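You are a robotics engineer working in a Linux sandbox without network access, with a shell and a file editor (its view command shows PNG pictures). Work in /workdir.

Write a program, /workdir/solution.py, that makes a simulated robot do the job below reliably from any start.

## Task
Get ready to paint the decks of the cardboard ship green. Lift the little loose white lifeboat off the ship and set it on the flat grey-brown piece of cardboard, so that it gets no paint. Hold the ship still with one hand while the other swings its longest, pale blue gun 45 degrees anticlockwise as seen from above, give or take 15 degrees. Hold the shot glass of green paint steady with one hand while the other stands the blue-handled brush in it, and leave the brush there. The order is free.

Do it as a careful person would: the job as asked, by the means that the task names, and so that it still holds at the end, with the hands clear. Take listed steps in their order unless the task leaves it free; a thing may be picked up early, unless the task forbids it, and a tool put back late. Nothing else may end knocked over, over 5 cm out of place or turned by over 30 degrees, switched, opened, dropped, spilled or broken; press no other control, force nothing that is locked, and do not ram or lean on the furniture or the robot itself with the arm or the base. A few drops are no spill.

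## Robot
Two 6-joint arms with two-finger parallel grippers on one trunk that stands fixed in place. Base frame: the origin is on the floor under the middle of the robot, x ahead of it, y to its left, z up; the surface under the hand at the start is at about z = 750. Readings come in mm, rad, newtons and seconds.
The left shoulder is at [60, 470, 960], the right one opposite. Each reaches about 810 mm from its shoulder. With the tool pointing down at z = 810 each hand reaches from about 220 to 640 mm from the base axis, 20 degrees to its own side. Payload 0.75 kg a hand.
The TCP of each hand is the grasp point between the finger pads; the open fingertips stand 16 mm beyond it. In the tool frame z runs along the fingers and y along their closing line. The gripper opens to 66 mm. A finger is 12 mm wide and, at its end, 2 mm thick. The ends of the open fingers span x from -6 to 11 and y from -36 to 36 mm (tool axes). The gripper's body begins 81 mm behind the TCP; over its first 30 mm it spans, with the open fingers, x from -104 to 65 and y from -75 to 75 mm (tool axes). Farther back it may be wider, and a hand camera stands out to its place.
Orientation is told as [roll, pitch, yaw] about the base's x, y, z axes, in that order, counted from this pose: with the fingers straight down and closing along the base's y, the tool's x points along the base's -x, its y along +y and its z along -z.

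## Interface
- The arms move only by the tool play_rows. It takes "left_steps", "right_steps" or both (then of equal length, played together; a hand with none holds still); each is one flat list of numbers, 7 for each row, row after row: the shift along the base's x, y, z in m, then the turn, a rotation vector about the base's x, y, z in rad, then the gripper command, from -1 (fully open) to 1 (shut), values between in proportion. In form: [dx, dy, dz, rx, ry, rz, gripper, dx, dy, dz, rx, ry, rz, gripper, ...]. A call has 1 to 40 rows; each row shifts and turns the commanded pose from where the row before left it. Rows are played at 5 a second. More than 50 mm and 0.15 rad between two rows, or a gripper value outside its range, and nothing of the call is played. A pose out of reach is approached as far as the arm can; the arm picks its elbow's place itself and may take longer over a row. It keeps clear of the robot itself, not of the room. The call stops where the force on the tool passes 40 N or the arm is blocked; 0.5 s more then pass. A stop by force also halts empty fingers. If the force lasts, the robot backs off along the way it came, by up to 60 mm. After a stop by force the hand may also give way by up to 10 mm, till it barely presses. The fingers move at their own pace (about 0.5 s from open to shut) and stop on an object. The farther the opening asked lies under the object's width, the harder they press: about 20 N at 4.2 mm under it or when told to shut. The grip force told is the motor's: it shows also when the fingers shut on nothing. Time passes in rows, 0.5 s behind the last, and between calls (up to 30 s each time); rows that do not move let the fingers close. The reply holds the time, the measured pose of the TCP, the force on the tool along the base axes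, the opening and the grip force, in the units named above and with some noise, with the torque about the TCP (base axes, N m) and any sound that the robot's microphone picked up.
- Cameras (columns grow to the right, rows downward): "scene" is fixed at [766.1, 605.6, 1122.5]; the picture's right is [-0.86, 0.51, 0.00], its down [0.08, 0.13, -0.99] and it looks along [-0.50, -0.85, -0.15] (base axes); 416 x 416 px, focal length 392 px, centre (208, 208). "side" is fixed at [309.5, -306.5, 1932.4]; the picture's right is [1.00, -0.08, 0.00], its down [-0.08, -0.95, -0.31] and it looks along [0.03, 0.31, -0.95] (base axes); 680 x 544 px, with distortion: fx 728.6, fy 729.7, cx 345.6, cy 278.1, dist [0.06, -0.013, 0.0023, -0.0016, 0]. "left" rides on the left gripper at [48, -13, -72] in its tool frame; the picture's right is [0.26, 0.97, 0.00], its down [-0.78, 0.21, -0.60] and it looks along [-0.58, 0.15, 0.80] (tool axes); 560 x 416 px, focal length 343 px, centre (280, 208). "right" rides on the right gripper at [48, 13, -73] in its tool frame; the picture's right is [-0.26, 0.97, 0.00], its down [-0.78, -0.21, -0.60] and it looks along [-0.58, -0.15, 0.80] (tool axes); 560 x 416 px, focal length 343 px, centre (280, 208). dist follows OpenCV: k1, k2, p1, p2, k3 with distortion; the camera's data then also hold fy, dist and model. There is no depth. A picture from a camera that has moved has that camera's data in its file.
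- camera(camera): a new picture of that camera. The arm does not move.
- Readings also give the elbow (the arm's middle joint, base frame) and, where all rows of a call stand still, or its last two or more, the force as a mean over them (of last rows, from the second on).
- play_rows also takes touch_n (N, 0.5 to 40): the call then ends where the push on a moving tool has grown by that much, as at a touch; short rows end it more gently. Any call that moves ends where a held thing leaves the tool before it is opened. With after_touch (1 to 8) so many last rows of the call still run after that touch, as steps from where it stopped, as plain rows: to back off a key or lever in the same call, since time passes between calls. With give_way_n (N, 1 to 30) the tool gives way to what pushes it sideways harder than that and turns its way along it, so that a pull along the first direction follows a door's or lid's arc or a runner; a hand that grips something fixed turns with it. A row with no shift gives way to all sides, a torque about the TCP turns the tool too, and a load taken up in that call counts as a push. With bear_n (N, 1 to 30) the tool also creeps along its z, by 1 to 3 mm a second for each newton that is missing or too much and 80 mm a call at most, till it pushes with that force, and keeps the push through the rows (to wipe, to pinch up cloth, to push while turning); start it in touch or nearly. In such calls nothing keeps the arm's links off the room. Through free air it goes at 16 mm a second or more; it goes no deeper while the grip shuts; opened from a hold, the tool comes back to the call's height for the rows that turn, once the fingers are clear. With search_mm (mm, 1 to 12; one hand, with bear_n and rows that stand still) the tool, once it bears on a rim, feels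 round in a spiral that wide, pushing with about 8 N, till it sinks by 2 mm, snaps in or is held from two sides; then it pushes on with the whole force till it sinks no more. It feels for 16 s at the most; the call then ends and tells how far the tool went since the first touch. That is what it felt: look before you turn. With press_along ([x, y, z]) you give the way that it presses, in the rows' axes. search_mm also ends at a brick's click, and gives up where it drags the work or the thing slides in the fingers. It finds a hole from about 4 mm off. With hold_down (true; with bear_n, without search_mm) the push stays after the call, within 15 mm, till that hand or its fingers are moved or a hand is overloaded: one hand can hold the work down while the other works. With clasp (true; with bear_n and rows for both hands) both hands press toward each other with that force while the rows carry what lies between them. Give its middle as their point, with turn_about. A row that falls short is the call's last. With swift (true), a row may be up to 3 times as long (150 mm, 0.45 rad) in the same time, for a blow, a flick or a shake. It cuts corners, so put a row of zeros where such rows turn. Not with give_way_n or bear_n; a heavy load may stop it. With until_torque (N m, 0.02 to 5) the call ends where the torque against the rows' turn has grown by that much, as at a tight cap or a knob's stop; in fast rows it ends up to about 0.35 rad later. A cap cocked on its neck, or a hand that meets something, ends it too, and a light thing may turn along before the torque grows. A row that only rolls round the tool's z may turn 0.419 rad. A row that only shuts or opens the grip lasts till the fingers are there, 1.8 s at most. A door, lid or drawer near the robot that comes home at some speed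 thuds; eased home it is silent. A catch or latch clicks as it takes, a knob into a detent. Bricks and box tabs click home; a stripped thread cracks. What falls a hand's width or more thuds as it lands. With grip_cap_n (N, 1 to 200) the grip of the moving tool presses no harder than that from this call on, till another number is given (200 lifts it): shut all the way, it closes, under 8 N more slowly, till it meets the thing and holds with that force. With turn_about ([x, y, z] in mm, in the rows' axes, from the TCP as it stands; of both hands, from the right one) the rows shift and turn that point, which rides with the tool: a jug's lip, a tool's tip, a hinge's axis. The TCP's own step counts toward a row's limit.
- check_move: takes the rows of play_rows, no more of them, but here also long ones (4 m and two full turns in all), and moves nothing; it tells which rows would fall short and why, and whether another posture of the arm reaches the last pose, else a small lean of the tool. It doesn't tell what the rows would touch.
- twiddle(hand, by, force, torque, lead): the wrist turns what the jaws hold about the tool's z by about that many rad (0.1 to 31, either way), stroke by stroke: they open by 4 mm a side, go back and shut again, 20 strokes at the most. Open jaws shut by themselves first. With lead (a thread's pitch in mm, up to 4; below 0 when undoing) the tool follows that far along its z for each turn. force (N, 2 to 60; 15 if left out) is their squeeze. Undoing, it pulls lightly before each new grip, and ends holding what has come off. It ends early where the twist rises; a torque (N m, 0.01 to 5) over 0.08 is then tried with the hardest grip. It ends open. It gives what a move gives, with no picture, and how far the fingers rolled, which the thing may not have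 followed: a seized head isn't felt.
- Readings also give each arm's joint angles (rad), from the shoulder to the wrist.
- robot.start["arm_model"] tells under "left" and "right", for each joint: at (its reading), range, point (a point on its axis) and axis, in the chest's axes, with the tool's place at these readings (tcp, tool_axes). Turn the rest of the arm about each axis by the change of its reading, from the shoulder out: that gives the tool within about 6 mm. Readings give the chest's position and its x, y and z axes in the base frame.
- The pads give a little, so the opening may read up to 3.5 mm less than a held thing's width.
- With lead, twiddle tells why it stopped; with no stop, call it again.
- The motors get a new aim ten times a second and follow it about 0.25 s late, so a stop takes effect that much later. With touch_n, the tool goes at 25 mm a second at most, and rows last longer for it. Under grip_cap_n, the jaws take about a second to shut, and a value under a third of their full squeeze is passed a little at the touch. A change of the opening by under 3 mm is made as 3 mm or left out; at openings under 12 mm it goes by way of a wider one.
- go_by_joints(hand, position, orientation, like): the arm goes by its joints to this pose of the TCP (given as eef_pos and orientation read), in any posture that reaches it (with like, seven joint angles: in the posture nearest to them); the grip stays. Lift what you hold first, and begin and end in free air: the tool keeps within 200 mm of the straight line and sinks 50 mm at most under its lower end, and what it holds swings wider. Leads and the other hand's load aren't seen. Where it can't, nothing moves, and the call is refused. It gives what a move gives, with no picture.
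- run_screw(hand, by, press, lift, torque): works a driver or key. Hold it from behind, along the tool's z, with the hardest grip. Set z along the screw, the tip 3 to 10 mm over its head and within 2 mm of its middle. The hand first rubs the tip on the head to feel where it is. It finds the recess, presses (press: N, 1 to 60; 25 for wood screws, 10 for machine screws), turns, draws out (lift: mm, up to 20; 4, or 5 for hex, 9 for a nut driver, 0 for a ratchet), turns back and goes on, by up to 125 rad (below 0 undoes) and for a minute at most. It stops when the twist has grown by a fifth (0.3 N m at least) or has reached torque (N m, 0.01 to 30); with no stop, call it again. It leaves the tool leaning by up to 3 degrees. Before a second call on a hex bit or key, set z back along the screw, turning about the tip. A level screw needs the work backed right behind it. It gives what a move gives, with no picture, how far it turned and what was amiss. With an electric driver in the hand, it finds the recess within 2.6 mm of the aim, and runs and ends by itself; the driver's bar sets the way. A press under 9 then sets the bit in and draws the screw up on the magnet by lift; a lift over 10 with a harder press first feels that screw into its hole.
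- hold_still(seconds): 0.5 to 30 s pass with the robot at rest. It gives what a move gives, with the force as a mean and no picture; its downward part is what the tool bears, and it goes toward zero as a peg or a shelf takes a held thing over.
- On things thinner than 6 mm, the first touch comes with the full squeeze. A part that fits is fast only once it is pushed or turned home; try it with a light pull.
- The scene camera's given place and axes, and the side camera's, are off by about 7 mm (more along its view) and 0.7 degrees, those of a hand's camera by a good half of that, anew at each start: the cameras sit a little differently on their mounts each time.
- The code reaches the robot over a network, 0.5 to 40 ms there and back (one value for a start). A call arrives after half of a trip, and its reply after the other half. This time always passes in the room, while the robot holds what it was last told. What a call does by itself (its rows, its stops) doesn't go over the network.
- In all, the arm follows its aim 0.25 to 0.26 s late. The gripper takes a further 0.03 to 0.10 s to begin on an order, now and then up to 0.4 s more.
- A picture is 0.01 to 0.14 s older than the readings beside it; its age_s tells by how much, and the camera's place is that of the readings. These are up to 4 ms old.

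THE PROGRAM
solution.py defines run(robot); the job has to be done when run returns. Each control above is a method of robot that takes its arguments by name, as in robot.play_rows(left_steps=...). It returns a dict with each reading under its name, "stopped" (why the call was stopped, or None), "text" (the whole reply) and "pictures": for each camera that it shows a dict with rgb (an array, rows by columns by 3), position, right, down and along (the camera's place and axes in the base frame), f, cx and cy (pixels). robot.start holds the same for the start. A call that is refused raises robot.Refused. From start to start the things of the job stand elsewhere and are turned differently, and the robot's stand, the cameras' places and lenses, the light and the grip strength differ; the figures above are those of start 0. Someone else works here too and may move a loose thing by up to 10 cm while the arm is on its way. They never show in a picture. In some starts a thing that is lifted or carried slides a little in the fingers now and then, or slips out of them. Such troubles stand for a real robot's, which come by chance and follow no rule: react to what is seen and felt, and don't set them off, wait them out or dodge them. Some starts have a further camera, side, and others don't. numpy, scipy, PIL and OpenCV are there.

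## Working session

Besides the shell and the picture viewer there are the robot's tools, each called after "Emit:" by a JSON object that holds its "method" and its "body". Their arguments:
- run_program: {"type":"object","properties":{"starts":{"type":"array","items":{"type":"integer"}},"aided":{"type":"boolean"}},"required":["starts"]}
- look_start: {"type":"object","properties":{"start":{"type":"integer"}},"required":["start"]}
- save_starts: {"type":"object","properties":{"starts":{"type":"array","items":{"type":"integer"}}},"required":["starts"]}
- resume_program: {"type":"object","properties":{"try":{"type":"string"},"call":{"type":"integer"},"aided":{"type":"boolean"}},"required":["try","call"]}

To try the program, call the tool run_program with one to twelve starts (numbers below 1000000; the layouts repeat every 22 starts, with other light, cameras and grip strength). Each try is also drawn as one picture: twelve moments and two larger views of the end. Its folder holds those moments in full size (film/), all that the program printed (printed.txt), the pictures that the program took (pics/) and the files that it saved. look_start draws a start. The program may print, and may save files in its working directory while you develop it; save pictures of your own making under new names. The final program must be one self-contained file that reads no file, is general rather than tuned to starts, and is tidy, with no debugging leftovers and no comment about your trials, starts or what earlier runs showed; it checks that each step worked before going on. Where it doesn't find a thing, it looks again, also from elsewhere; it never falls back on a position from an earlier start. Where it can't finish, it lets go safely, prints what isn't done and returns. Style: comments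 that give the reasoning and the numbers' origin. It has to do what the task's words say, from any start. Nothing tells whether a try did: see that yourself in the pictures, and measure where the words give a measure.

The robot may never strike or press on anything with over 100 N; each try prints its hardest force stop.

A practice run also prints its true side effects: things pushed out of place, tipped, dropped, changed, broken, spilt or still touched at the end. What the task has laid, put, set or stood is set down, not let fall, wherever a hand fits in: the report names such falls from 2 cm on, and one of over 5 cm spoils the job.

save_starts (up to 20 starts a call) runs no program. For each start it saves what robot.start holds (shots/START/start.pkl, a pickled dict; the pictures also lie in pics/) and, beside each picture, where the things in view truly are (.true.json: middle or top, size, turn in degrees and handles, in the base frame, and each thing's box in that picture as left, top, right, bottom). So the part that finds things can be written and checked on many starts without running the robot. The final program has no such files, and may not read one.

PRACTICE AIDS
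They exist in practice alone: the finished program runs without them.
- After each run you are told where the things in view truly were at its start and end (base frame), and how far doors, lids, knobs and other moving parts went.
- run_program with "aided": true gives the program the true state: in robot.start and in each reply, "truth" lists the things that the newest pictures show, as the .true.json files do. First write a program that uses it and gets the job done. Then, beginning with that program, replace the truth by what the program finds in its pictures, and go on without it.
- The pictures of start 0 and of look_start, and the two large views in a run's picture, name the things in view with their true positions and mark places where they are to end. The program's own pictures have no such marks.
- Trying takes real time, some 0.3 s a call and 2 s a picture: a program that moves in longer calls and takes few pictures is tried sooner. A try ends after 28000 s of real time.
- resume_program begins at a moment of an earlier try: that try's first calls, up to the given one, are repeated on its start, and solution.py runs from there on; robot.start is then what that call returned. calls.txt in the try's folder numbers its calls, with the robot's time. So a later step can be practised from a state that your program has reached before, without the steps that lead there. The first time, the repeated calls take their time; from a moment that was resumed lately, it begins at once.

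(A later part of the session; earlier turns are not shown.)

```bash
cd /workdir; cat src/c_things.py; cat dev/mont.py
```

```text
# --------------------------------------------------------------------------------------
# Finding things: roughly by their colours, then finely by their edges.
#
# A thing's own frame stands on what the thing stands on, with x toward its bow or bristles
# and z up. All sizes were measured in calibrated close-ups.
# --------------------------------------------------------------------------------------

def rectangle(x0, x1, y0, y1):
    return np.mgrid[x0:x1:0.5, y0:y1:0.5].reshape(2, -1).T + 0.25


def ring(inner, outer):
    points = rectangle(-outer, outer, -outer, outer)
    radius = np.linalg.norm(points, axis=1)
    return points[(inner <= radius) & (radius <= outer)]


def border(half_x, half_y, width):
    points = rectangle(-half_x - width, half_x + width, -half_y - width, half_y + width)
    return points[(np.abs(points) > [half_x, half_y]).any(1)]


def standing(x, y, z, yaw):
    return Pose(np.array([x, y, z], float), about_z(yaw))


def heading(pose):
    return azimuth_of(pose.R[:, 0])


class Colours:
    """Level areas of a thing: (shade, height, points, weight). A negative weight marks where
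    the shade must not be. Seen from above at the right height, all views agree on them.
    A cell counts for a pose or against it; one that no view shows counts neither way."""

    def __init__(self, *areas):
        self.areas = areas
        self.radius = max(np.linalg.norm(points, axis=1).max() for _, _, points, _ in areas)
        self.weight = sum(abs(weight) for *_, weight in areas)

    def spot(self, views, centre, reach, yaws, cell):
        """The best pose within reach (x, y) of the centre, and its fit, which is 1 at best."""
        half = int(self.radius / cell) + 1
        extent = np.array(reach) + half * cell
        patch = Patch(centre[:2] - extent, centre[:2] + extent + cell, cell)
        maps = {}
        for shade, z in {area[:2] for area in self.areas}:
            total, count = np.zeros((2, *patch.size[::-1]), np.float32)
            for view in views:
                seen = view.seen_from_above(patch, centre[2] + z, 3.5)
                if seen.any():
                    image = 2 * blur(view.shade(shade), cell / 2) - 1
                    total += seen * view.from_above(image, patch, centre[2] + z)
                    count += seen
            maps[shade, z] = total / np.maximum(count, 1)
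        bins = (np.arange(-half, half + 2) - 0.5) * cell
        best = None, -np.inf
        for yaw in yaws:
            kernels = dict.fromkeys(maps, 0)
            for shade, z, points, weight in self.areas:
                x, y = about_z(yaw)[:2, :2] @ points[::1 + int(cell ** 2)].T
                share = np.histogram2d(y, x, (bins, bins))[0] / len(x)
                kernels[shade, z] += weight / self.weight * share
            fits = sum(cv2.matchTemplate(maps[key], kernels[key].astype(np.float32), cv2.TM_CCORR)
                       for key in maps)
            _, fit, _, place = cv2.minMaxLoc(fits)
            if fit > best[1]:
                best = standing(*patch.places(np.add(place, half), centre[2]), yaw), fit
        return best


class Lines:
    """Points along a thing's lines, to be laid over pictures. A subclass says what shows there."""

    def __init__(self, lines, spacing):
        points, ways, owners = [], [], []
        for owner, line in enumerate(lines):
            for a, b in zip(np.array(line[:-1], float), line[1:]):
                count = max(1, round(np.linalg.norm(b - a) / spacing))
                points += [a + (b - a) * (k + 0.5) / count for k in range(count)]
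                ways += [unit(b - a)] * count
                owners += [owner] * count
        self.points, self.ways, self.owners = np.array(points), np.array(ways), np.array(owners)
        self.radius = np.sqrt((self.points[:, :2] ** 2).sum(1).mean())

    def laid(self, view, origins, axes, radii=0.0):
        """For each of the origins: the points' pixels, the lines' angles there, and pixels per mm.
        Of a rod with some radius, the camera sees the near side."""
        points, ways = origins + self.points @ axes.T, self.ways @ axes.T
        near = np.cross(np.cross(ways, view.camera.p - points.mean(0)), ways)
        points = points + near * (radii / np.linalg.norm(near, axis=1))[:, None]
        u = view.pixels(points)
        way = view.pixels(points + ways) - u
        depth = np.maximum(view.camera.to_own(points)[..., 2], 1)
        return u, np.arctan2(way[..., 1], way[..., 0]), view.focal / depth

    def fits(self, views, pose, shifts, turns, step):
        """For each turn and shift from the pose, how much of the lines the views show (0 to 1)."""
        total, count = np.zeros((len(turns), len(shifts))), 0
        origins, size = pose.p + shifts[:, None], len(self.points)
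        points = origins + self.points @ pose.R.T
        for view in views:
            seen = max((at[inside] for at, inside in zip(points, view.sees(points))), key=len)
            if len(seen) < 0.1 * size:
                continue
            count += max(len(seen), 0.5 * size)  # a glimpse of a part can't fit in full
            scale = view.focal / np.linalg.norm(seen - view.camera.p, axis=1).mean()
            field = self.field(view, step, scale)
            for k, angle in enumerate(turns):
                total[k] += self.shown(view, field, origins, pose.R @ about_z(angle))
        return total / max(count, 1)

    def fit(self, views, pose, reach=(0, 0, 0), swing=0.0, step=0.3, toll=0.0):
        """The best pose within reach (along its own axes) and swing (about its own z) of the
        given one, on ever finer grids; and its fit, less the toll for each mm that it lies off."""
        start, limits = pose, np.array([*reach, swing * self.radius])
        while True:
            *ranges, arcs = (step * np.arange(-n, n + 1) for n in np.ceil(limits / step))
            shifts = np.array(list(itertools.product(*ranges))) @ pose.R.T
            turns = arcs / self.radius
            fits = self.fits(views, pose, shifts, turns, step)
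            fits -= toll * np.hypot(np.linalg.norm(pose.p + shifts - start.p, axis=1),
                                    self.radius * heading(start.relate(pose)) + arcs[:, None])
            k, j = np.unravel_index(fits.argmax(), fits.shape)
            if fits.max() > 0:
                pose = Pose(pose.p + shifts[j], pose.R @ about_z(turns[k]))
            if step < 0.4:
                return pose, fits.max()
            limits, step = step * (limits > 0), step / 2

    def best_fit(self, views, guesses, *limits):
        return max((self.fit(views, pose, *limits) for pose in guesses), key=lambda found: found[1])


def lookup(field, pixels):
    return cv2.remap(field, pixels.astype(np.float32), None, cv2.INTER_LINEAR)


class Edges(Lines):
    """Polylines along a thing's edges, whichever side of them is the brighter."""

    def field(self, view, step, scale):
        return view.edge_field(max(0.5, 0.4 * step * scale))

    def shown(self, view, field, origins, axes):
        u, angle, _ = self.laid(view, origins, axes)
        found = lookup(field, u)
        return (found[..., 0] * np.cos(2 * angle) + found[..., 1] * np.sin(2 * angle)).sum(1)


class Hull(Lines):
    """A solid between two level outlines. Its white top is brighter than what lies round it,
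    and its overhanging sides are darker: that tells it from the white deck's own edges."""

    def __init__(self, top, bottom):
        sides = np.cross(bottom - top, np.roll(top, -1, 0) - top)
        edges, faces = [], []  # for each edge, the normals of the faces on its left and right
        for k in range(len(top)):
            edges += [(top[k - 1], top[k]), (bottom[k - 1], bottom[k]), (top[k], bottom[k])]
            faces += [(UP, sides[k - 1]), (sides[k - 1], -UP), (sides[k], sides[k - 1])]
        super().__init__(edges, 3)
        self.faces = np.array(faces)[self.owners]

    def field(self, view, step, scale):
        return view.slope_field(max(0.5, 0.4 * step * scale))

    def shown(self, view, field, origins, axes):
        u, angle, _ = self.laid(view, origins, axes)
        found = lookup(field, u)
        leftward = found[..., 0] * np.sin(angle) - found[..., 1] * np.cos(angle)
        facing = np.einsum("ok,pfk->opf", (view.camera.p - origins[:, 0]) @ axes, self.faces) > 0
        contrast = (facing * np.sign(self.faces[..., 2])) @ [1, -1]
        return len(self.points) * (leftward * contrast).sum(1) / np.abs(contrast).sum(1)


class Rods(Lines):
    """Rods that are lower in a tint than what lies on either side, whatever that is: (from, to,
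    width, which tint, typical contrast, weight). A negative weight marks where a rod has ended."""

    def __init__(self, *rods):
        super().__init__([rod[:2] for rod in rods], 2)
        looks = np.array([rod[2:] for rod in rods])[self.owners]
        self.width, self.tint, self.contrast, self.weight = looks.T

    def field(self, view, step, scale):
        sigma = max(0.6, scale * max(0.4 * step, 0.15 * self.width.min()))
        return np.dstack(view.tints(sigma)[:2])

    def shown(self, view, field, origins, axes):
        # The blue handle is round; the barrel and the bristles are 3 to 4 mm thick.
        u, angle, scale = self.laid(view, origins, axes, np.where(self.tint, self.width / 2, 1.5))
        aside = (self.width * scale)[..., None] * np.dstack([-np.sin(angle), np.cos(angle)])
        found = np.array([lookup(field, u + share * aside) for share in (-0.8, -0.15, 0.15, 0.8)])
        found = np.where(self.tint, found[..., 1], found[..., 0])
        depth = np.minimum(found[0], found[3]) - (found[1] + found[2]) / 2
        return np.tanh(np.maximum(depth, 0) / self.contrast) @ self.weight


DECK = 50.0  # height of the aft deck, where the lifeboat lies
# The aft deck, the foredeck and the green bridge, with bare table round the stern.
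SHIP_COLOURS = Colours(("pale", DECK, rectangle(-200, -110, -26, 26), 0.35),
                       ("pale", DECK, rectangle(105, 160, -15, 15), 0.25),
                       ("green", 100, rectangle(-15, 42, 0, 24), 0.4),
                       ("pale", DECK, rectangle(-240, -215, -30, 30), -0.15),
                       ("pale", DECK, rectangle(-200, -130, 42, 60), -0.15),
                       ("pale", DECK, rectangle(-200, -130, -60, -42), -0.15))
SHIP_EDGES = Edges([
    [(-104, 30.4, 50), (-203, 28.2, 52)], [(-104, -29.3, 51), (-203, -32.2, 49)],  # aft rails
    [(-199.1, -30, 53), (-210.1, 29.5, 56)],
    [(-100.4, -29, 52), (-101.1, 29, 52)],  # foot of the deckhouse
    [(-24.2, 15.7, 75), (-18.3, 9.8, 145)], [(-24.7, -12.8, 75), (-21.2, -7.6, 145)],  # tower
    [(3.2, 12.8, 103), (0.1, 10.8, 145)], [(-24, 14.3, 146), (3, 13, 144)],
    [(-17, 26.2, 105), (31, 29.8, 101.5), (34.4, 31.5, 72)],  # bridge
    [(33.2, -27.2, 101), (5, -26.4, 103)], [(42.6, 15, 101), (42.1, -20, 100.4)],
    [(-10, 28.8, 86.4), (35, 32.1, 86)],
    [(90, -26.4, 45.4), (132, -25.6, 47.6)], [(90, 34.6, 44.7), (132, 33.9, 48.3)],  # foredeck
    [(-123.4, 40, 2.5), (-124, 66, 2.5)], [(-120, 70, 2.5), (-92, 70.3, 2.5)],  # feet
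    [(56, 70.5, 3), (84, 71.5, 2.5)],
], 4)
TOWER_EDGES = Edges([[(-22.5, 14.5, 95), (-18.5, 11.7, 140)],
                     [(-23.7, -11.4, 95), (-21.3, -8.4, 140)]], 2)
AFT_DECK = standing(-152, 0, DECK, 0)  # its middle, between the stern and the deckhouse
GUN_PIVOT = np.array([70.5, 3.4, 0.0])  # the gun's frame stands under it


def barrel(radius):
    """A point of the barrel's axis, which rises by 12 degrees, in the gun's frame."""
    return np.array([radius, 0, 95.3 + 0.208 * radius])


RED_GREEN, GREEN_BLUE = 0, 1
BARREL = Rods((barrel(14), barrel(73), 4.4, RED_GREEN, 0.12, 1))

BOAT_TOP = np.array([(23, 0, 10), (13, 8, 10), (-20.5, 8, 10),
                     (-22.5, 0, 10), (-20.5, -8, 10), (13, -8, 10)])
BOAT_BOTTOM = np.array([(18.5, 0, 0), (10, 4.8, 0), (-17.5, 4.8, 0),
                        (-19, 0, 0), (-17.5, -4.8, 0), (10, -4.8, 0)])
BOAT_HULL = Hull(BOAT_TOP, BOAT_BOTTOM)
BOAT_EDGES = Edges([[*BOAT_TOP, BOAT_TOP[0]]], 2)
BOAT_WHITE = np.array(list(itertools.product(range(-17, 13, 3), (-4.5, 0, 4.5), [10])))
BOAT_COLOURS = Colours(("white", 8, rectangle(-20, 18, -6, 6), 1),
                       ("white", 8, border(28, 14, 8), -1))

PANEL = 2.0  # its thickness
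PANEL_COLOURS = Colours(("pale", PANEL, rectangle(-75, 75, -45, 45), 1),
                        ("pale", PANEL, border(77, 47, 15), -0.7))

# Along the brush: blue handle from -127 to 76, steel ferrule, green bristles from 92 to 126.
# Its frame lies on its axis, so that it also serves for the brush in the air.
BRUSH_AXIS = 3.6  # height over the table
BRUSH_TIP, FERRULE = np.array([126.0, 0, 0]), np.array([84.0, 0, 0])
BRUSH_COLOURS = Colours(("blue", 4, rectangle(-125, 76, -2.5, 2.5), 0.7),
                        ("green", 4, rectangle(92, 126, -4, 4), 0.3),
                        ("blue", 4, rectangle(78, 100, -4, 4), -0.2),
                        ("green", 4, rectangle(128, 140, -4, 4), -0.1),
                        ("blue", 4, rectangle(-125, 76, 7, 12), -0.4),
                        ("blue", 4, rectangle(-125, 76, -12, -7), -0.4))
HANDLE, HAIR = (7.2, GREEN_BLUE, 0.9), (9, RED_GREEN, 0.7)
BRISTLES = Rods(((94, 0, 0), (124, 0, 0), *HAIR, 1))
BRUSH_RODS = Rods(((-40, 0, 0), (76, 0, 0), *HANDLE, 1), ((76, 0, 0), (88, 0, 0), *HANDLE, -1),
                  ((94, 0, 0), (124, 0, 0), *HAIR, 1), ((126, 0, 0), (136, 0, 0), *HAIR, -1))
# The bare steel between the blue and the green, in a frame of its own at the FERRULE.
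FERRULE_RODS = Rods(((-24, 0, 0), (-8, 0, 0), *HANDLE, 1), ((-8, 0, 0), (0, 0, 0), *HANDLE, -1),
                    ((0, 0, 0), (8, 0, 0), *HAIR, -1), ((8, 0, 0), (24, 0, 0), *HAIR, 1))
# Left in the glass, the brush rests on the rim, 31 degrees from upright. In the glass's frame:
LEANING = Pose(np.array([52.0, 0, 117]), about_y(121 * DEG))
LEANING_HANDLE = Rods((*LEANING.to_base([(70, 0, 0), (10, 0, 0)]), *HANDLE, 1))

GLASS_COLOURS = Colours(("green", 20, ring(0, 16), 1), ("green", 20, ring(25, 36), -1.3))
GLASS_EDGES = Edges([[20.3 * level(angle) + 50 * UP for angle in np.linspace(0, 2 * np.pi, 37)]], 4)
import cv2,numpy as np,sys
def mont(ims,cols,name,size=None):
    if size: ims=[cv2.resize(i,size,interpolation=cv2.INTER_AREA if size[0]<i.shape[1] else cv2.INTER_CUBIC) for i in ims]
    h=max(i.shape[0] for i in ims);w=max(i.shape[1] for i in ims)
    rows=(len(ims)+cols-1)//cols
    M=np.zeros((rows*h,cols*w,3),np.uint8)
    for k,i in enumerate(ims): M[k//cols*h:k//cols*h+i.shape[0],k%cols*w:k%cols*w+i.shape[1]]=i
    cv2.imwrite(name,M)
if __name__=='__main__':
    out=sys.argv[1];cols=int(sys.argv[2])
    mont([cv2.imread(f) for f in sys.argv[3:]],cols,out)
```

```bash
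cd /workdir; cat src/e_arm.py; sed -n 70,96p runs/026_start1012/calls.txt
```

```text
# --------------------------------------------------------------------------------------
# Moving an arm.
# --------------------------------------------------------------------------------------

TRANSIT = 30.0  # clearance on the way: a long move may end 18 mm low before the sag is learnt
BLOCKED = 12.0  # friction leaves a short move at most half this far from its goal


def backed(pose, distance):
    """The pose drawn back along the fingers."""
    return pose.shifted(-distance * pose.R[:, 2])


def between(start, end, step):
    """Poses along a straight move, about step mm apart; a rad counts as 250 mm."""
    distance, angle = start.apart(end)
    count = int(max(distance, 250 * angle) / step) + 1
    return [start.toward(end, (k + 1) / count) for k in range(count)]


class Arm:
    """One arm, moved in true (calibrated) coordinates.

    A joint only follows once its command leads by enough to beat the friction, and sags
    besides. So each command is the wanted angle, plus the lead in the way that the joint is
    going, plus a sag that is learnt from where the joint came to rest before.
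    """
    # Half of each joint's dead band, from slow moves there and back. It changes with the
    # posture; these are its low values, as too much lead makes a joint hunt.
    LEAD = np.array([0.10, 1.05, 0.2, 0.05, 0.15, 0.0]) * DEG

    def __init__(self, robot, hand, calibration, room):
        self.robot, self.hand, self.calibration, self.room = robot, hand, calibration, room
        self.chain = calibration.chains[hand]
        self.side = self.chain.signs[0]  # 1 for the right arm, -1 for the left
        self.other = None
        self.grip = -1.0
        self.cargo = None  # the name of what the hand carries
        self.held = None  # its pose in the tool frame
        self.trail = []  # the postures since it was picked up
        self.bias = np.zeros(3)  # where the last picture showed the tool, less the model's place
        self.sag = np.zeros(6)
        self.read(robot.start)
        self.rebase()

    def read(self, reply):
        # The tool's pose is read more finely than the joints, so they are worked out from it.
        place = np.array(reply[self.hand + "_eef_pos"])
        axes = Rotation.from_euler("xyz", reply[self.hand + "_orientation"]).as_matrix() @ TOOL_DOWN
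        self.reading = self.chain.solve(Pose(place, axes))
        self.gap = reply[self.hand + "_finger_gap"]

    def rebase(self):
        """At the start and after a stop, the command stands where the arm is."""
        self.command = self.chain.pose(self.reading)
        self.going = np.zeros(6)

    @property
    def joints(self):
        return self.reading + self.calibration.offsets(self.hand)

    @property
    def pose(self):
        return self.chain.pose(self.joints).shifted(self.bias)

    def solve(self, pose):
        return self.chain.solve(pose.shifted(-self.bias))

    def posture(self, pose):
        joints = self.solve(pose)
        if self.chain.ease(joints) < -0.1:
            raise Trouble(f"the {self.hand} hand can't reach {np.round(pose.p)}")
        return joints

    def bearing(self, point):
        """The azimuth in which the arm reaches for a point."""
        return azimuth_of(point - self.chain.shoulder)

    def spheres(self, joints, gap=None):
        """Hand, cargo and forearm in this posture."""
        tool, points, _ = self.chain.links(joints)
        own = hand_spheres(self.gap if gap is None else gap)
        if self.cargo:
            own = np.r_[own, moved(LOADS[self.cargo], self.held)]
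        return np.r_[moved(own, tool), rod(points[3], points[2], 45, 6)] + [*self.bias, 0]

    def clearance(self, joints, gap=None, without=()):
        spheres = self.spheres(joints, gap)
        least = self.room.clearance(spheres, without)
        if "other arm" not in without:
            least = min(least, gap_between(spheres, self.other.spheres(self.other.joints)))
        return least

    def leeway(self, poses, gap=None, without=(), margin=0.0):
        """The least room (mm) at these poses, beyond the margin. A joint that is 0.01 rad from
        the end of its range counts like 1 mm."""
        postures = [self.solve(pose) for pose in poses]
        ease = 100 * min(self.chain.ease(joints) for joints in postures)
        if ease < -10:
            return ease
        return min(ease, min(self.clearance(joints, gap, without) for joints in postures) - margin)

    def play(self, commands, **options):
        """Plays commanded poses, a row each unless they are too far apart for that."""
        steps = []
        for a, b in zip([self.command] + commands, commands):
            distance, angle = a.apart(b)
            parts = int(max(distance / 45, angle / 0.14)) + 1  # a row may be 50 mm and 0.15 rad
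            row = np.r_[(b.p - a.p) / 1000, turn_vector(b.R @ a.R.T)] / parts
            steps += parts * [*row.tolist(), self.grip]
        try:
            reply = self.robot.play_rows(**{self.hand + "_steps": steps}, **options)
        except self.robot.Refused as refusal:
            raise Trouble(f"a move of the {self.hand} arm was refused ({refusal})")
        self.command = commands[-1]
        self.read(reply)
        if reply["stopped"] or any("as far as the arm can" in key for key in reply):
            self.rebase()
            raise Trouble(f"the {self.hand} arm was stopped: {reply['stopped'] or 'out of reach'}")

    def follow(self, postures, learn=1.0):
        """Goes through true joint angles, resting every few rows to learn the sag anew. Near a
        goal only a share of the miss is learnt, as the rest may be friction that lets go."""
        for leg in np.array_split(postures, -(-len(postures) // 7)):
            offsets, before, commands = self.calibration.offsets(self.hand), self.joints, []
            for joints in leg:
                # The lead changes sides over the first 0.2 degrees of a move the other way.
                self.going = np.clip(self.going + (joints - before) / (0.1 * DEG), -1, 1)
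                before = joints
                lead = self.going * self.LEAD
                commands.append(self.chain.pose(joints - offsets + self.sag + lead))
            self.trail += list(leg)
            self.play(commands + commands[-1:])
            self.sag = np.clip(self.sag + learn * (leg[-1] - self.joints), -5 * DEG, 5 * DEG)

    def line(self, pose, step=12, learn=1.0):
        """Straight to a pose, at step mm a row."""
        self.follow([self.posture(pose) for pose in between(self.pose, pose, step)], learn)

    def approach(self, pose, start=None):
        """Along the line from start to a pose in ever shorter legs, each making good what the
        last one missed. The joints keep their way, and so their friction: it lands within 2 mm."""
        start = start or self.pose
        for left in (0.6, 0.3, 0.12, 0.0):
            goal = pose.toward(start, left)
            self.line(goal, step=4, learn=0.7)
            if self.miss(goal) > BLOCKED:
                raise Trouble(f"something holds the {self.hand} hand back")
        if self.miss(pose) > 1.5:
            self.line(pose, learn=0.7)

    def relax(self):
        """Takes the lead off, under which the joints would creep on while the hand is to stay."""
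        self.going = np.zeros(6)
        self.follow([self.joints], learn=0)

    def miss(self, pose):
        return np.linalg.norm(self.pose.to_base(TIP) - pose.to_base(TIP))

    def swing(self, start, end):
        """Postures of a move in which all joints turn evenly, the tool at most 28 mm a row."""
        distance, _ = self.chain.pose(start).apart(self.chain.pose(end))
        count = int(max(distance, 250 * np.abs(end - start).max()) / 28) + 1
        return list(np.linspace(start, end, count + 1)[1:])

    def travel(self, pose):
        """To a pose by the joints, which can't lead through a straight wrist. The shoulder is
        raised at either end as far as it takes to pass over everything."""
        start, end = self.joints, self.posture(pose)
        margin = min(TRANSIT, self.clearance(start) - 3, self.clearance(end) - 3)

        def routes():
            for lifts in sorted(itertools.product((0, 0.1, 0.2, 0.35, 0.55), repeat=2), key=sum):
                stops = start, *([start, end] - np.outer(lifts, [0, 1, 0, 0, 0, 0])), end
                yield [self.swing(a, b) for a, b in zip(stops, stops[1:]) if np.any(a != b)]

        def leeway(route):
            return min((min(self.clearance(joints) - margin, 100 * self.chain.ease(joints) + 10)
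                        for leg in route for joints in leg), default=0)

        for leg in best_of(routes(), leeway, f"to bring the {self.hand} hand to {pose.p.round()}"):
            self.follow(leg)

    def park(self):
        """High up at its own side, clear of the table and of the other arm's work."""
        self.travel(Pose(np.array([300, -480 * self.side, 1090]), aim(0, 0)))

    def set_gap(self, gap, **options):
        """Moves the fingers and waits for them: they start up to 0.5 s late and take 0.5 s,
        or 1 s when their force is capped."""
        grip = float(np.clip(1 - 2 * gap / FULL_GAP, -1, 1))
        if grip != self.grip:
            self.grip = grip
            self.play([self.command] * (8 if options else 4), **options)

    def load(self, name):
        """From now on the thing counts as a part of the hand."""
        self.cargo, self.held = name, self.pose.relate(self.room.pop(name))
        self.trail = [self.joints]

    def retrace(self):
        """Back along the way that the cargo came, which is known to be free."""
        here = np.linalg.norm(self.trail - self.joints, axis=1).argmin()
        self.follow(self.trail[here::-1], learn=0.7)

    def unload(self):
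        """Set down or lost, the thing is to be sought where the hand had it last."""
        if self.cargo:
            self.room[self.cargo], self.cargo = self.pose.carry(self.held), None

    def picture(self):
        """A view from where the arm has come to rest."""
        self.read(self.robot.hold_still(seconds=0.5))
        picture = self.robot.camera(camera=self.hand)["pictures"][self.hand]
        return View(self.hand, picture, self.reading, self.gap)
70 106.4 s camera
71 108.6 s play_rows
72 110.5 s play_rows
73 111.5 s hold_still
74 111.5 s camera
75 113.8 s play_rows
76 115.3 s play_rows
77 116.9 s play_rows
78 118.0 s play_rows
79 119.1 s play_rows
80 120.0 s play_rows
81 123.1 s play_rows
82 124.8 s play_rows
83 127.0 s play_rows
84 128.5 s play_rows
85 130.6 s play_rows
86 132.7 s play_rows
87 135.5 s play_rows
88 137.0 s play_rows
89 138.9 s play_rows
90 140.8 s play_rows
91 142.6 s play_rows
92 144.3 s play_rows
93 145.8 s play_rows
94 146.8 s hold_still
95 146.8 s camera
96 150.6 s play_rows
```

```bash
cd /workdir; P=runs/026_start1012/pics; python dev/mont.py /tmp/m.png 3 $P/091_right.png $P/117_right.png $P/121_right.png $P/127_right.png $P/132_right.png $P/137_right.png $P/143_right.png $P/149_right.png $P/154_right.png; grep -c . runs/026_start1012/calls.txt; grep -n camera runs/026_start1012/calls.txt | head -24; head -3 runs/026_start1012/calls.txt
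```

```text
426
6:6 9.3 s camera
10:10 13.5 s camera
15:15 20.7 s camera
20:20 27.6 s camera
24:24 32.9 s camera
28:28 40.1 s camera
33:33 46.5 s camera
37:37 50.7 s camera
42:42 57.6 s camera
47:47 64.6 s camera
51:51 69.8 s camera
55:55 77.1 s camera
61:61 93.9 s camera
65:65 98.5 s camera
70:70 106.4 s camera
74:74 111.5 s camera
95:95 146.8 s camera
99:99 153.3 s camera
104:104 166.4 s camera
108:108 179.6 s camera
112:112 191.0 s camera
117:117 204.3 s camera
122:122 218.9 s camera
126:126 234.8 s camera
1 2.1 s play_rows
2 4.2 s play_rows
3 6.4 s play_rows
```

View /tmp/m.png

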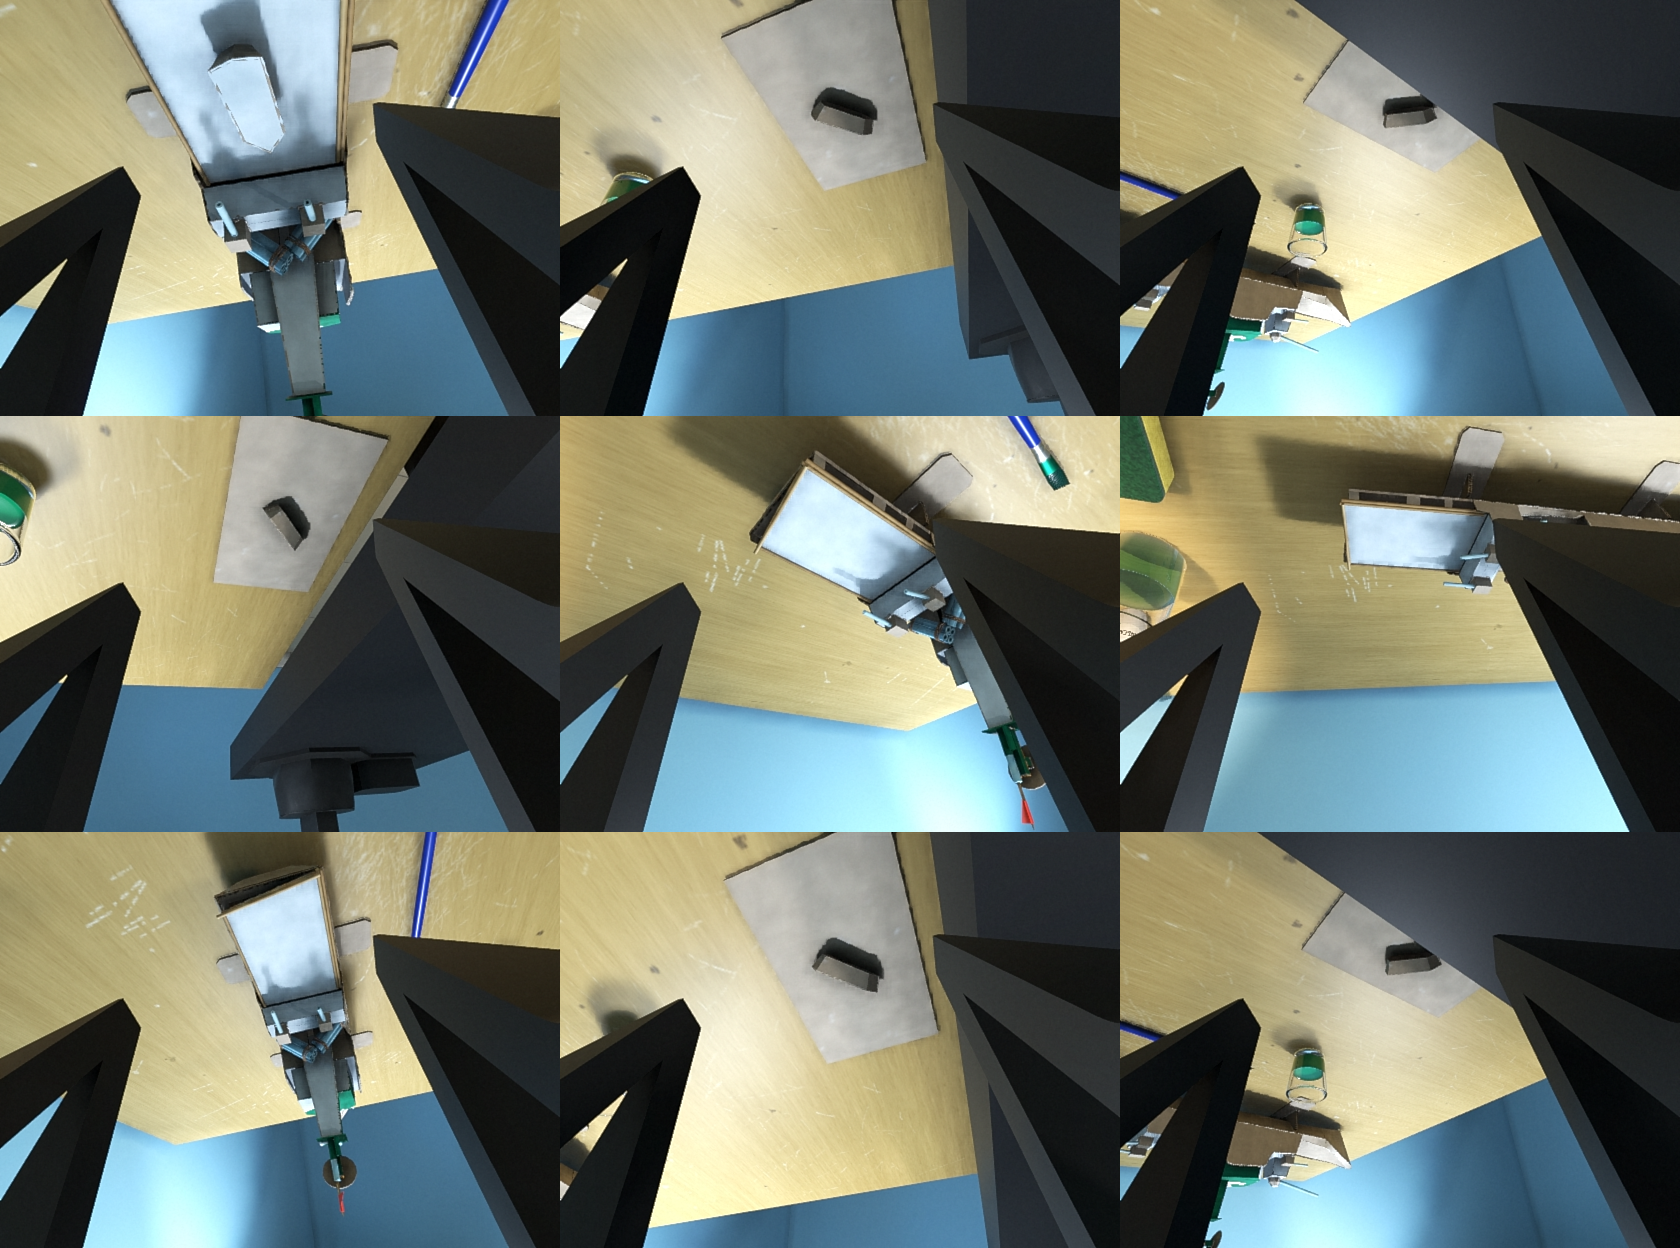

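```bash
cd /workdir; cat src/d_room.py; sed -n 1,175p src/b_views.py
```

```text
# --------------------------------------------------------------------------------------
# Keeping clear: the things are boxes (x, y and z from and to, in their own frames) and the
# arms are spheres (x, y, z, radius).
# --------------------------------------------------------------------------------------

BOXES = {
    "table": [(-2000, 2000, -2000, 2000, -500, 0)],
    "stand": [(-500, 168, -900, 900, 0, 86)],  # the plate that the arms stand on
    "ship": [(-212, 211, -33, 35, 0, DECK),  # hull
             (-124, -88, -71, 71, 0, 5), (52, 88, -71, 71, 0, 5),  # feet
             (-101, 100, -34, 36, 0, 88), (-18, 45, -29, 33, 0, 105),  # deckhouses, bridge
             (-122, -100, -23, -17, 73, 83), (-122, -100, 11, 18, 73, 83),  # small aft guns
             (-26, 4, -12, 14, 0, 143), (-31, 10, -15, 17, 143, 210),  # tower, mast and flag
             # The table astern is taken up by a sponge, pots and a jar; the hands stay over them.
             (-405, -326, -10, 95, 0, 36), (-700, -405, -20, 95, 0, 55),
             (-700, -330, -250, -20, 0, 90)],
    "gun": [(-10, 76, -4, 4, 92, 114)],
    "glass": [(-22, 22, -15, 15, 0, 50), (-15, 15, -22, 22, 0, 50)],
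    "brush": [(-127, 126, -5, 5, -4, 4)],
}


def hand_spheres(gap):
    """The gripper in its tool frame, from its told size and from pictures. The radii hold a
    margin that grows from nothing at the fingertips to about 6 mm at the body."""
    finger = np.array([(-0.4, 1, 15, 1), (8, 1, 15, 1), (-1, 2, 4, 4.5), (7, 3, 4, 5),
                       (-5, 4, -14, 8), (8, 7, -14, 9), (0, 8, -35, 20), (0, 8, -60, 25)])
    finger += [0, gap / 2, 0, 0]
    body = [(0, y, -92, 33) for y in (-52, -18, 18, 52)]  # the fingers' rail
    body += [(57, 13, -92, 20), (57, -13, -92, 20)]  # the camera, of either hand
    body += [(-55, 0, -118, 28), (-92, 0, -125, 38)]  # the bracket across from it
    body += [(0, 0, z, 46) for z in (-130, -165, -200)]  # motor and wrist
    return np.r_[finger, finger * [1, -1, 1, 1], body]


def rod(a, b, radius, count):
    return np.c_[np.linspace(a, b, count), np.full(count, radius)]


LOADS = {"lifeboat": rod((-17, 0, 5), (17, 0, 5), 6, 4),
         "brush": rod((-124, 0, 0), (123, 0, 0), 4, 20)}


def moved(spheres, pose):
    return np.c_[pose.to_base(spheres[:, :3]), spheres[:, 3]]


def gap_between(these, those):
    distances = np.linalg.norm(these[:, None, :3] - those[:, :3], axis=2)
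    return (distances - these[:, 3:] - those[:, 3]).min()


class Room(dict):
    """The pose of each thing by name, as it was last seen."""

    def clearance(self, spheres, without=()):
        """The least distance from the spheres to the things; negative where they overlap."""
        least = np.inf
        for name, pose in self.items():
            if name in BOXES and name not in without:
                boxes, own = np.array(BOXES[name]), pose.to_own(spheres[:, :3])[:, None]
                outside = np.maximum(boxes[:, 0::2] - own, own - boxes[:, 1::2])
                distance = np.linalg.norm(outside.clip(min=0), axis=2) + outside.max(2).clip(max=0)
                least = min(least, (distance.min(1) - spheres[:, 3]).min())
        return least


def best_of(options, leeway, what):
    """The first option that has leeway (mm) to spare; else the one that lacks least, as long
    as the margins in the spheres cover that."""
    best, most = None, -5
    for option in options:
        spare = leeway(option)
        if spare >= 0:
            return option
        if spare > most:
            best, most = option, spare
    if best is None:
        raise Trouble(f"there is no room {what}")
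    return best


# --------------------------------------------------------------------------------------
# Pictures of the hand cameras, and self-calibration.
#
# The fingertips and cameras lie degrees away from where the motors say, far too much for a
# boat 10 mm high. Nearly all of it is a constant offset of each joint and of each camera on
# its mount. The fingers in the picture give the mount. The table's grain and scratches give
# the joints' offsets: a spot must lie at the same place from whichever posture it is seen.
# --------------------------------------------------------------------------------------

TABLE = 750.0  # told height of the table; the calibration refines it
FULL_GAP = 66.0
TIP = np.array([3.8, 0.0, 16.0])  # middle of the fingers' ends, tool frame
# A finger's outline as its camera sees it (tool frame, y counted from the inner face): the
# edge on the far side, the end, the ridge on the near side. Measured in calibrated pictures.
FINGER_OUTLINE = np.array([[-11.3, 2.5, -14], [-1.4, 0, 16], [9.0, 0, 16], [15.1, 13.2, -14]])
# Ranges of View.tints. Whatever the light, bare cardboard measures (-0.08, -0.33) and white
# cardboard (-0.22, -0.46), both within 0.06; green paint (under -0.65, -0.2 to 0); and the
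# brush's handle under -1 in green/blue.
SHADES = {
    "wood": [(-0.16, 0.2), (-0.17, 0.3), (-1.7, 9)],
    "pale": [(-0.42, 0.08), (-0.68, -0.2), (-1.0, 9)],
    "white": [(-0.42, -0.14), (-0.68, -0.37), (-0.7, 9)],
    "green": [(-9, -0.45), (-0.4, 0.5), (-9, 9)],
    "blue": [(-9, 9), (-9, -0.9), (-9, 9)],
}


def finger_outlines(gap):
    return [(FINGER_OUTLINE + [0, gap / 2, 0]) * [1, side, 1] for side in (-1, 1)]


def blur(image, sigma):
    return cv2.GaussianBlur(image, (0, 0), sigma)


def sample(image, pixels):
    """The image, interpolated at an array of (column, row) pairs."""
    if image.ndim == 3:
        return np.stack([sample(image[..., k], pixels) for k in range(image.shape[2])], -1)
    return map_coordinates(image, [pixels[..., 1], pixels[..., 0]], order=1, mode="nearest")


class Patch:
    """A level grid of square cells; columns run along x and rows along y."""

    def __init__(self, low, high, cell=1.0):
        self.low, self.cell = np.array(low[:2], float), cell
        self.size = tuple(int(n) for n in np.ceil((np.array(high[:2]) - self.low) / cell))

    def places(self, cells, z):
        cells = np.asarray(cells, float)
        return np.insert(self.low + cells * self.cell, 2, z, axis=-1)


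class View:
    """A picture of a hand's camera with the joint readings that go with it."""

    def __init__(self, hand, picture, joints, gap):
        self.hand, self.joints, self.gap = hand, joints, gap
        self.rgb = picture["rgb"]
        # Pixel centres have whole numbers here, hence the half pixel.
        self.focal, self.centre = picture["f"], np.array([picture["cx"], picture["cy"]]) - 0.5
        self.told = Pose(np.array(picture["position"]), Rotation.from_matrix(
            np.c_[picture["right"], picture["down"], picture["along"]]).as_matrix())
        self.slack = np.zeros(6)  # what the arm's model leaves unexplained: a shift and a turn
        self.camera = self.told
        self.free = np.ones(self.rgb.shape[:2], np.uint8)  # 0 where the fingers hide the room
        # In logarithms, light and shade only add the same to all three colours, and a
        # camera's colour cast only adds a constant to each.
        self.log = np.log(self.rgb.astype(np.float32) + 6)
        self.wood = np.zeros(3, np.float32)  # the table's colour in this camera

    def pixels(self, points, camera=None):
        own = (camera or self.camera).to_own(points)
        return own[..., :2] / np.maximum(own[..., 2:], 1e-3) * self.focal + self.centre

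    def sees(self, points):
        """Which points lie in the picture and are not behind a finger."""
        u = np.round(self.pixels(points))
        inside = ((u >= 2) & (u < np.array(self.free.shape[::-1]) - 2)).all(-1)
        u = np.where(inside[..., None], u, 0).astype(int)
        return inside & (self.free[u[..., 1], u[..., 0]] > 0)

    def mask_fingers(self, mount):
        for outline in finger_outlines(self.gap):
            u = self.pixels(outline, mount)
            corners = [u[1] + 900 * unit(u[0] - u[1]), u[1], u[2], u[2] + 900 * unit(u[3] - u[2])]
            cv2.fillPoly(self.free, [np.round(corners).astype(np.int32)], 0)
        self.free = cv2.erode(self.free, np.ones((9, 9), np.uint8))

    def from_above(self, image, patch, z):
        """The image redrawn on a patch at height z; 0 where the picture does not reach."""
        to_rays = np.c_[patch.cell * np.eye(3, 2), [*patch.low, z] - self.camera.p]
        lens = np.c_[self.focal * np.eye(3, 2), [*self.centre, 1]]
        to_pixels = lens @ self.camera.R.T @ to_rays
        redrawn = cv2.warpPerspective(image, to_pixels, patch.size,
                                      flags=cv2.INTER_LINEAR | cv2.WARP_INVERSE_MAP)
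        rows, columns = np.ogrid[:patch.size[1], :patch.size[0]]
        redrawn[to_pixels[2, 0] * columns + to_pixels[2, 1] * rows + to_pixels[2, 2] <= 0] = 0
        return redrawn

    def seen_from_above(self, patch, z, coarsest=2.6):
        """The patch's cells that the picture shows with pixels of at most that many mm."""
        rows, columns = np.ogrid[:patch.size[1], :patch.size[0]]
        x, y = patch.low[0] + columns * patch.cell, patch.low[1] + rows * patch.cell
        eye = self.camera.p
        far2 = (x - eye[0]) ** 2 + (y - eye[1]) ** 2 + (z - eye[2]) ** 2
        sharp = far2 < coarsest * self.focal * (eye[2] - z)
        return (self.from_above(self.free.astype(np.float32), patch, z) > 0.99) & sharp

    def tints(self, sigma):
        """Log red/green, green/blue and brightness, each counted from the table's. The first
        two depend neither on the light's strength nor on the camera's colour cast."""
        red, green, blue = cv2.split(blur(self.log, sigma) - self.wood)
        return red - green, green - blue, green

    def shade(self, name):
        """From 0 to 1, how well each pixel fits one of the SHADES."""
        fit = 1.0
        for tint, (low, high) in zip(self.tints(0.8), SHADES[name]):
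            fit = np.minimum(fit, np.minimum(tint - low, high - tint) / 0.08 + 0.5)
        return np.maximum(fit, 0)

    def edge_field(self, sigma):
        """Cosine and sine of twice the edges' angle, times a strength that is full for any edge
        well over the grain (0.02 a pixel), and smoothed over sigma pixels."""
        smooth = blur(self.log, 0.8)
        dx, dy = (cv2.Sobel(smooth, -1, k, 1 - k, scale=1 / 8) for k in (1, 0))
        xx, yy, xy = (dx * dx).mean(2), (dy * dy).mean(2), (dx * dy).mean(2)
        field = np.dstack([yy - xx, -2 * xy]) * (self.free / (xx + yy + 0.02 ** 2))[..., None]
        return blur(field.astype(np.float32), sigma)

    def slope_field(self, sigma):
        """The way in which the picture's blue gets brighter, likewise full length at any edge."""
        smooth = blur(self.log[..., 2], 0.8)
        slope = np.dstack([cv2.Sobel(smooth, -1, k, 1 - k, scale=1 / 8) for k in (1, 0)])
        scale = self.free / np.sqrt((slope ** 2).sum(2) + 0.02 ** 2)
        return blur(slope * scale[..., None], sigma)


WORK_AREA = Patch((160, -520), (800, 330))  # the table from the robot's stand to past its reach


class Grain:
    """The table's fine texture in one view, seen from above and evened out in contrast."""
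    HALF = 20  # half the side of a matched square: it holds a few scratches or specks

    def __init__(self, view, z):
        self.view, self.z, self.camera = view, z, view.camera
        # Bare table: scratches in it count, but not the rims of things that stand higher.
        bare = (view.shade("wood") > 0.5).astype(np.float32)
        bare = cv2.erode(cv2.morphologyEx(bare, cv2.MORPH_CLOSE, np.ones((7, 7))), np.ones((9, 9)))
        mask = view.seen_from_above(WORK_AREA, z) & (view.from_above(bare, WORK_AREA, z) > 0.99)
        mask = mask.astype(np.float32)
        grey = view.from_above(blur(view.log.mean(2), 0.5), WORK_AREA, z)

        def mean(image, sigma):
            return blur(image * mask, sigma) / (blur(mask, sigma) + 1e-4)

        fine = (mean(grey, 0.9) - mean(grey, 3.5)) * mask
        fine -= 0.8 * cv2.blur(fine, (1, 31)) * mask  # long streaks match anywhere along y
        self.image = np.clip(fine / (np.sqrt(mean(fine ** 2, 12)) + 1e-3), -4, 4)
        self.cover = cv2.blur(mask, (2 * self.HALF, 2 * self.HALF))

    def overlap(self, other):
        return np.count_nonzero((self.cover[::10, ::10] > 0.8) & (other.cover[::10, ::10] > 0.8))

    def rays(self, cells):
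        return self.camera.to_own(WORK_AREA.places(cells, self.z))

    def match(self, other, reach):
        """Rays of both cameras to the same spots, sought within reach; None if too few agree."""
        h, edge, pairs = self.HALF, self.HALF + reach, []
```

```bash
cd /workdir; sed -n 1,150p src/a_geometry.py; cat dev/build.sh dev/r1.py dev/r2.py dev/lib.py dev/y2.py dev/ed.py
```

```text
"""Gets the cardboard ship ready for painting: the lifeboat onto the piece of cardboard (the
"panel"), the long gun swung by 45 degrees, and the brush into the glass.

The arms are soft and lie degrees away from their readings, and the things are small. So the
program first calibrates both arms by their own cameras and finds the things in the same
pictures. It looks again from close by before every grasp, and at the result after every step.
If that is not right, the hands let go and the step begins anew from what is then seen.
The fixed cameras are not used: one is not always there, and the other is too coarse.
"""
import contextlib
import itertools
from collections import namedtuple

import cv2
import numpy as np
from scipy.ndimage import map_coordinates
from scipy.optimize import least_squares
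from scipy.spatial.transform import Rotation


class Trouble(Exception):
    """A step did not work; the text says what was seen or felt."""


# --------------------------------------------------------------------------------------
# Geometry. Lengths are in mm and angles in rad, in the base frame unless said otherwise.
# --------------------------------------------------------------------------------------

DEG = np.pi / 180
UP = np.array([0.0, 0.0, 1.0])
TOOL_DOWN = np.diag([-1.0, 1.0, -1.0])  # the tool's axes at orientation [0, 0, 0]


def unit(v):
    return np.asarray(v, float) / np.linalg.norm(v)


def turn(vector):
    """Rotation matrix of a rotation vector."""
    return cv2.Rodrigues(np.asarray(vector, float))[0]


def turn_vector(matrix):
    return Rotation.from_matrix(matrix).as_rotvec()


def about_y(angle):
    c, s = np.cos(angle), np.sin(angle)
    return np.array([[c, 0, s], [0, 1, 0], [-s, 0, c]])


def about_z(angle):
    c, s = np.cos(angle), np.sin(angle)
    return np.array([[c, -s, 0], [s, c, 0], [0, 0, 1]])


def level(azimuth):
    """Horizontal unit vector."""
    return np.array([np.cos(azimuth), np.sin(azimuth), 0.0])


def azimuth_of(v):
    return np.arctan2(v[1], v[0])


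def wrap(angle):
    return (angle + np.pi) % (2 * np.pi) - np.pi


def aim(azimuth, tilt, roll=0.0):
    """Tool axes for fingers that lean by tilt from straight down toward azimuth. Without
    roll they close level, and the hand's camera is on the low, near side."""
    return about_z(azimuth) @ about_y(-tilt) @ about_z(roll) @ TOOL_DOWN


class Pose(namedtuple("Pose", "p R")):
    """Origin and axes of a frame."""

    def to_base(self, points):
        return np.asarray(points, float) @ self.R.T + self.p

    def to_own(self, points):
        return (np.asarray(points, float) - self.p) @ self.R

    def carry(self, own):
        """The pose in the base frame of a frame that is fixed in this one."""
        return Pose(self.to_base(own.p), self.R @ own.R)

    def relate(self, other):
        """The pose of another frame in this one."""
        return Pose(self.to_own(other.p), self.R.T @ other.R)

    def shifted(self, by):
        return Pose(self.p + by, self.R)

    def toward(self, other, share):
        return Pose(self.p + share * (other.p - self.p),
                    turn(share * turn_vector(other.R @ self.R.T)) @ self.R)

    def apart(self, other):
        """Distance and angle between two poses."""
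        return np.linalg.norm(other.p - self.p), np.linalg.norm(turn_vector(other.R @ self.R.T))


def pose_with(own_point, base_point, axes):
    """The pose with these axes that brings a point of its own to a point of the base frame."""
    return Pose(np.asarray(base_point, float) - axes @ own_point, axes)


JOINTS = [0, 1, 3, 4, 5, 6]  # of the seven readings, the third belongs to no joint


class Chain:
    """An arm's kinematics: waist, shoulder, elbow and a spherical wrist (roll, pitch, roll)."""

    def __init__(self, start, hand):
        model = start["arm_model"][hand]
        points = np.array(model["point"])[JOINTS]
        at = np.array(model["at"])[JOINTS]
        mirror = np.sign(model["axis"][0][2])
        upper = points[2] - points[1]
        self.signs = np.array([mirror, 1, 1, mirror, 1, mirror])
        self.limits = np.array(model["range"])[JOINTS]
        self.shoulder = points[1] + np.round(start["chest position"])
        self.upper = np.linalg.norm(upper)
        # The upper arm is cranked: its line from shoulder to elbow leans off the shoulder's angle.
        self.crank = np.arctan2(upper @ level(mirror * at[0]), upper[2]) - at[1]
        self.fore = np.linalg.norm(points[4] - points[2])
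        self.hand = np.linalg.norm(model["tcp"] - points[4])

    def links(self, joints):
        """The tool's pose, and a point and the axis of every joint."""
        q = joints * self.signs
        waist = about_z(q[0])
        elbow = self.shoulder + self.upper * (waist @ about_y(q[1] + self.crank))[:, 2]
        fore = waist @ about_y(q[1] + q[2]) @ about_z(q[3])
        wrist = elbow + self.fore * fore[:, 2]
        tool = fore @ about_y(q[4]) @ about_z(q[5])
        points = np.array([self.shoulder, self.shoulder, elbow, wrist, wrist, wrist])
        axes = np.array([UP, waist[:, 1], waist[:, 1], fore[:, 2], fore[:, 1], tool[:, 2]])
        return Pose(wrist + self.hand * tool[:, 2], tool), points, axes * self.signs[:, None]

    def pose(self, joints):
        return self.links(joints)[0]

    def solve(self, pose):
        """Joint angles with the wrist bent the way it is at the start; None if out of reach."""
        reach = pose.p - self.hand * pose.R[:, 2] - self.shoulder
        cosine = (reach @ reach - self.upper ** 2 - self.fore ** 2) / (2 * self.upper * self.fore)
        if abs(cosine) >= 1:
#!/bin/bash
cd /workdir; if [ -n "$1" ]; then cat src/*.py dev/hooks.py dev/$1.py > solution.py; else cat src/*.py > solution.py; fi; python -m py_compile solution.py && wc -l solution.py
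real_run = run
def run(robot):
    install(robot)
    try: real_run(robot)
    except Exception: print(traceback.format_exc()[-900:])
    finally: dump(robot)
# ---- simulated slips and stops ----
import random
_play = Arm.play
SLIP = {'lifeboat': random.choice([0, 1, 1, 2, 2, 3, 4, 5, 6]), 'brush': random.choice([1, 2, 3, 4, 5, 6, 7, 9, 11, 14])}
STOP = 1.0
def play(self, commands, **o):
    if self.cargo and SLIP[self.cargo] is not None and len(commands) > 1:
        SLIP[self.cargo] -= 1
        if SLIP[self.cargo] < 0:
            SLIP[self.cargo] = None
            k = max(1, len(commands) // 2)
            if random.random() < STOP:
                print('Stop', self.cargo, self.pose.p)
                _play(self, commands[:k] + commands[k - 1:k])
                raise Trouble('simulated stop')
            print('Slip', self.cargo, self.pose.p)
            self.grip = 1 - 2 * (self.gap + 8) / FULL_GAP
            _play(self, commands[:k] + commands[k - 1:k] * 2)
            self.grip = 1.0
            _play(self, [self.command] * 5)
            raise Trouble('simulated slip')
    _play(self, commands, **o)
Arm.play = play
import os; os.environ['OMP_NUM_THREADS']='1'
import glob,pickle,sys
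sys.path.insert(0,'/workdir/dev')
from mont import mont
import __main__
for f in sorted(glob.glob('/workdir/src/*.py')):
    exec(compile(open(f).read(),f,'exec'),globals())
np.set_printoptions(precision=2,suppress=True,linewidth=200)
def loadcal(run,redo=False):
    d=f'/workdir/runs/{run}'
    D=pickle.load(open(d+'/log.pkl','rb'))
    cal=Calibration({h:Chain(D['start'],h) for h in ('right','left')})
    V=[]
    for e in D['log']:
        v=View(e['hand'],e['pic'],e['joints'],e['gap']); v.tag=e['tag']; v.truth=e.get('truth'); V.append(v)
    if os.path.exists(d+'/cal.pkl') and not redo:
        c=pickle.load(open(d+'/cal.pkl','rb'))
        cal.errors,cal.table,cal.wood=c['errors'],c['table'],c['wood']; cal.mounts={h:Pose(*m) for h,m in c['mounts'].items()}
        for v,s in zip(V,c['slack']): v.slack=s; v.wood=cal.wood[v.hand]; v.mask_fingers(cal.mount(v.hand)); cal.place(v)
    else:
        cal.start([v for v in V if v.tag=='s'])
        for v in V:
            if v.tag!='s': cal.add(v)
        for v in V: cal.place(v)
        pickle.dump(dict(wood=cal.wood,errors=cal.errors,table=cal.table,mounts={h:tuple(m) for h,m in cal.mounts.items()},slack=[v.slack for v in V]),open(d+'/cal.pkl','wb'))
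    return cal,V,D
def bgr(v): return v.rgb[:,:,::-1].copy()
RUNS=['007_start3','007_start4']+[f'011_start{s}' for s in (0,1,2,5,6,7,8,9,10,11)]
R14=[f'014_start{s}' for s in (0,1,2,4,7,10)]+[f'015_start{s}' for s in (3,5,6,8,9,11,12,13,14,15,16,17)]
R16=[f'016_start{s}' for s in (9,13,17,18,19,20,21,22,23,24,25,26)]
R17=[f'017_start{s}' for s in range(27,39)]
R18=[f'018_start{s}' for s in range(39,51)]
from lib import *
import re,time
FITS=[]
for cls,name in ((Lines,'fit'),(Colours,'spot')):
    def wrapit(f,name):
        def g(self,*a,**k):
            r=f(self,*a,**k); FITS.append(f'{name[0]}{r[1]:.2f}'); return r
        return g
    setattr(cls,name,wrapit(getattr(cls,name),name))
for run in sys.argv[2:]:
    cal,V,D=loadcal(run); L=D['log']
    for line in open(f'/workdir/runs/{run}/dev.txt'):
        m=re.match(r' (\d+):(\w+) (.*)',line)
        if not m or m[2] not in sys.argv[1].split(','): continue
        k=int(m[1]); room=Room({n:Pose(*p) for n,p in L[k]['room'].items()})
        E=Eyes([],cal,room); old=room.get(m[2]); FITS.clear(); t=time.time()
        r=E.note(m[2],[V[k]])
        print(run,k,m[2],'OLD',m[3][-44:],'NEW',*FITS[-3:],'NONE' if not r else f'd{old.to_own(r.p)[:2].round(1)} {wrap(heading(r)-heading(old))/DEG:.0f}','%.1fs'%(time.time()-t),flush=True)
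def sub(f,a,b):
    s=open(f).read(); assert s.count(a)==1,(f,a,s.count(a)); open(f,'w').write(s.replace(a,b))
def between(f,a,b,new):
    s=open(f).read(); i=s.index(a); j=s.index(b,i) if b else len(s); open(f,'w').write(s[:i]+new+s[j:])
GE,B,C,R,A,F,G=('/workdir/src/'+n+'.py' for n in ('a_geometry','b_views','c_things','d_room','e_arm','f_search','g_job'))
```

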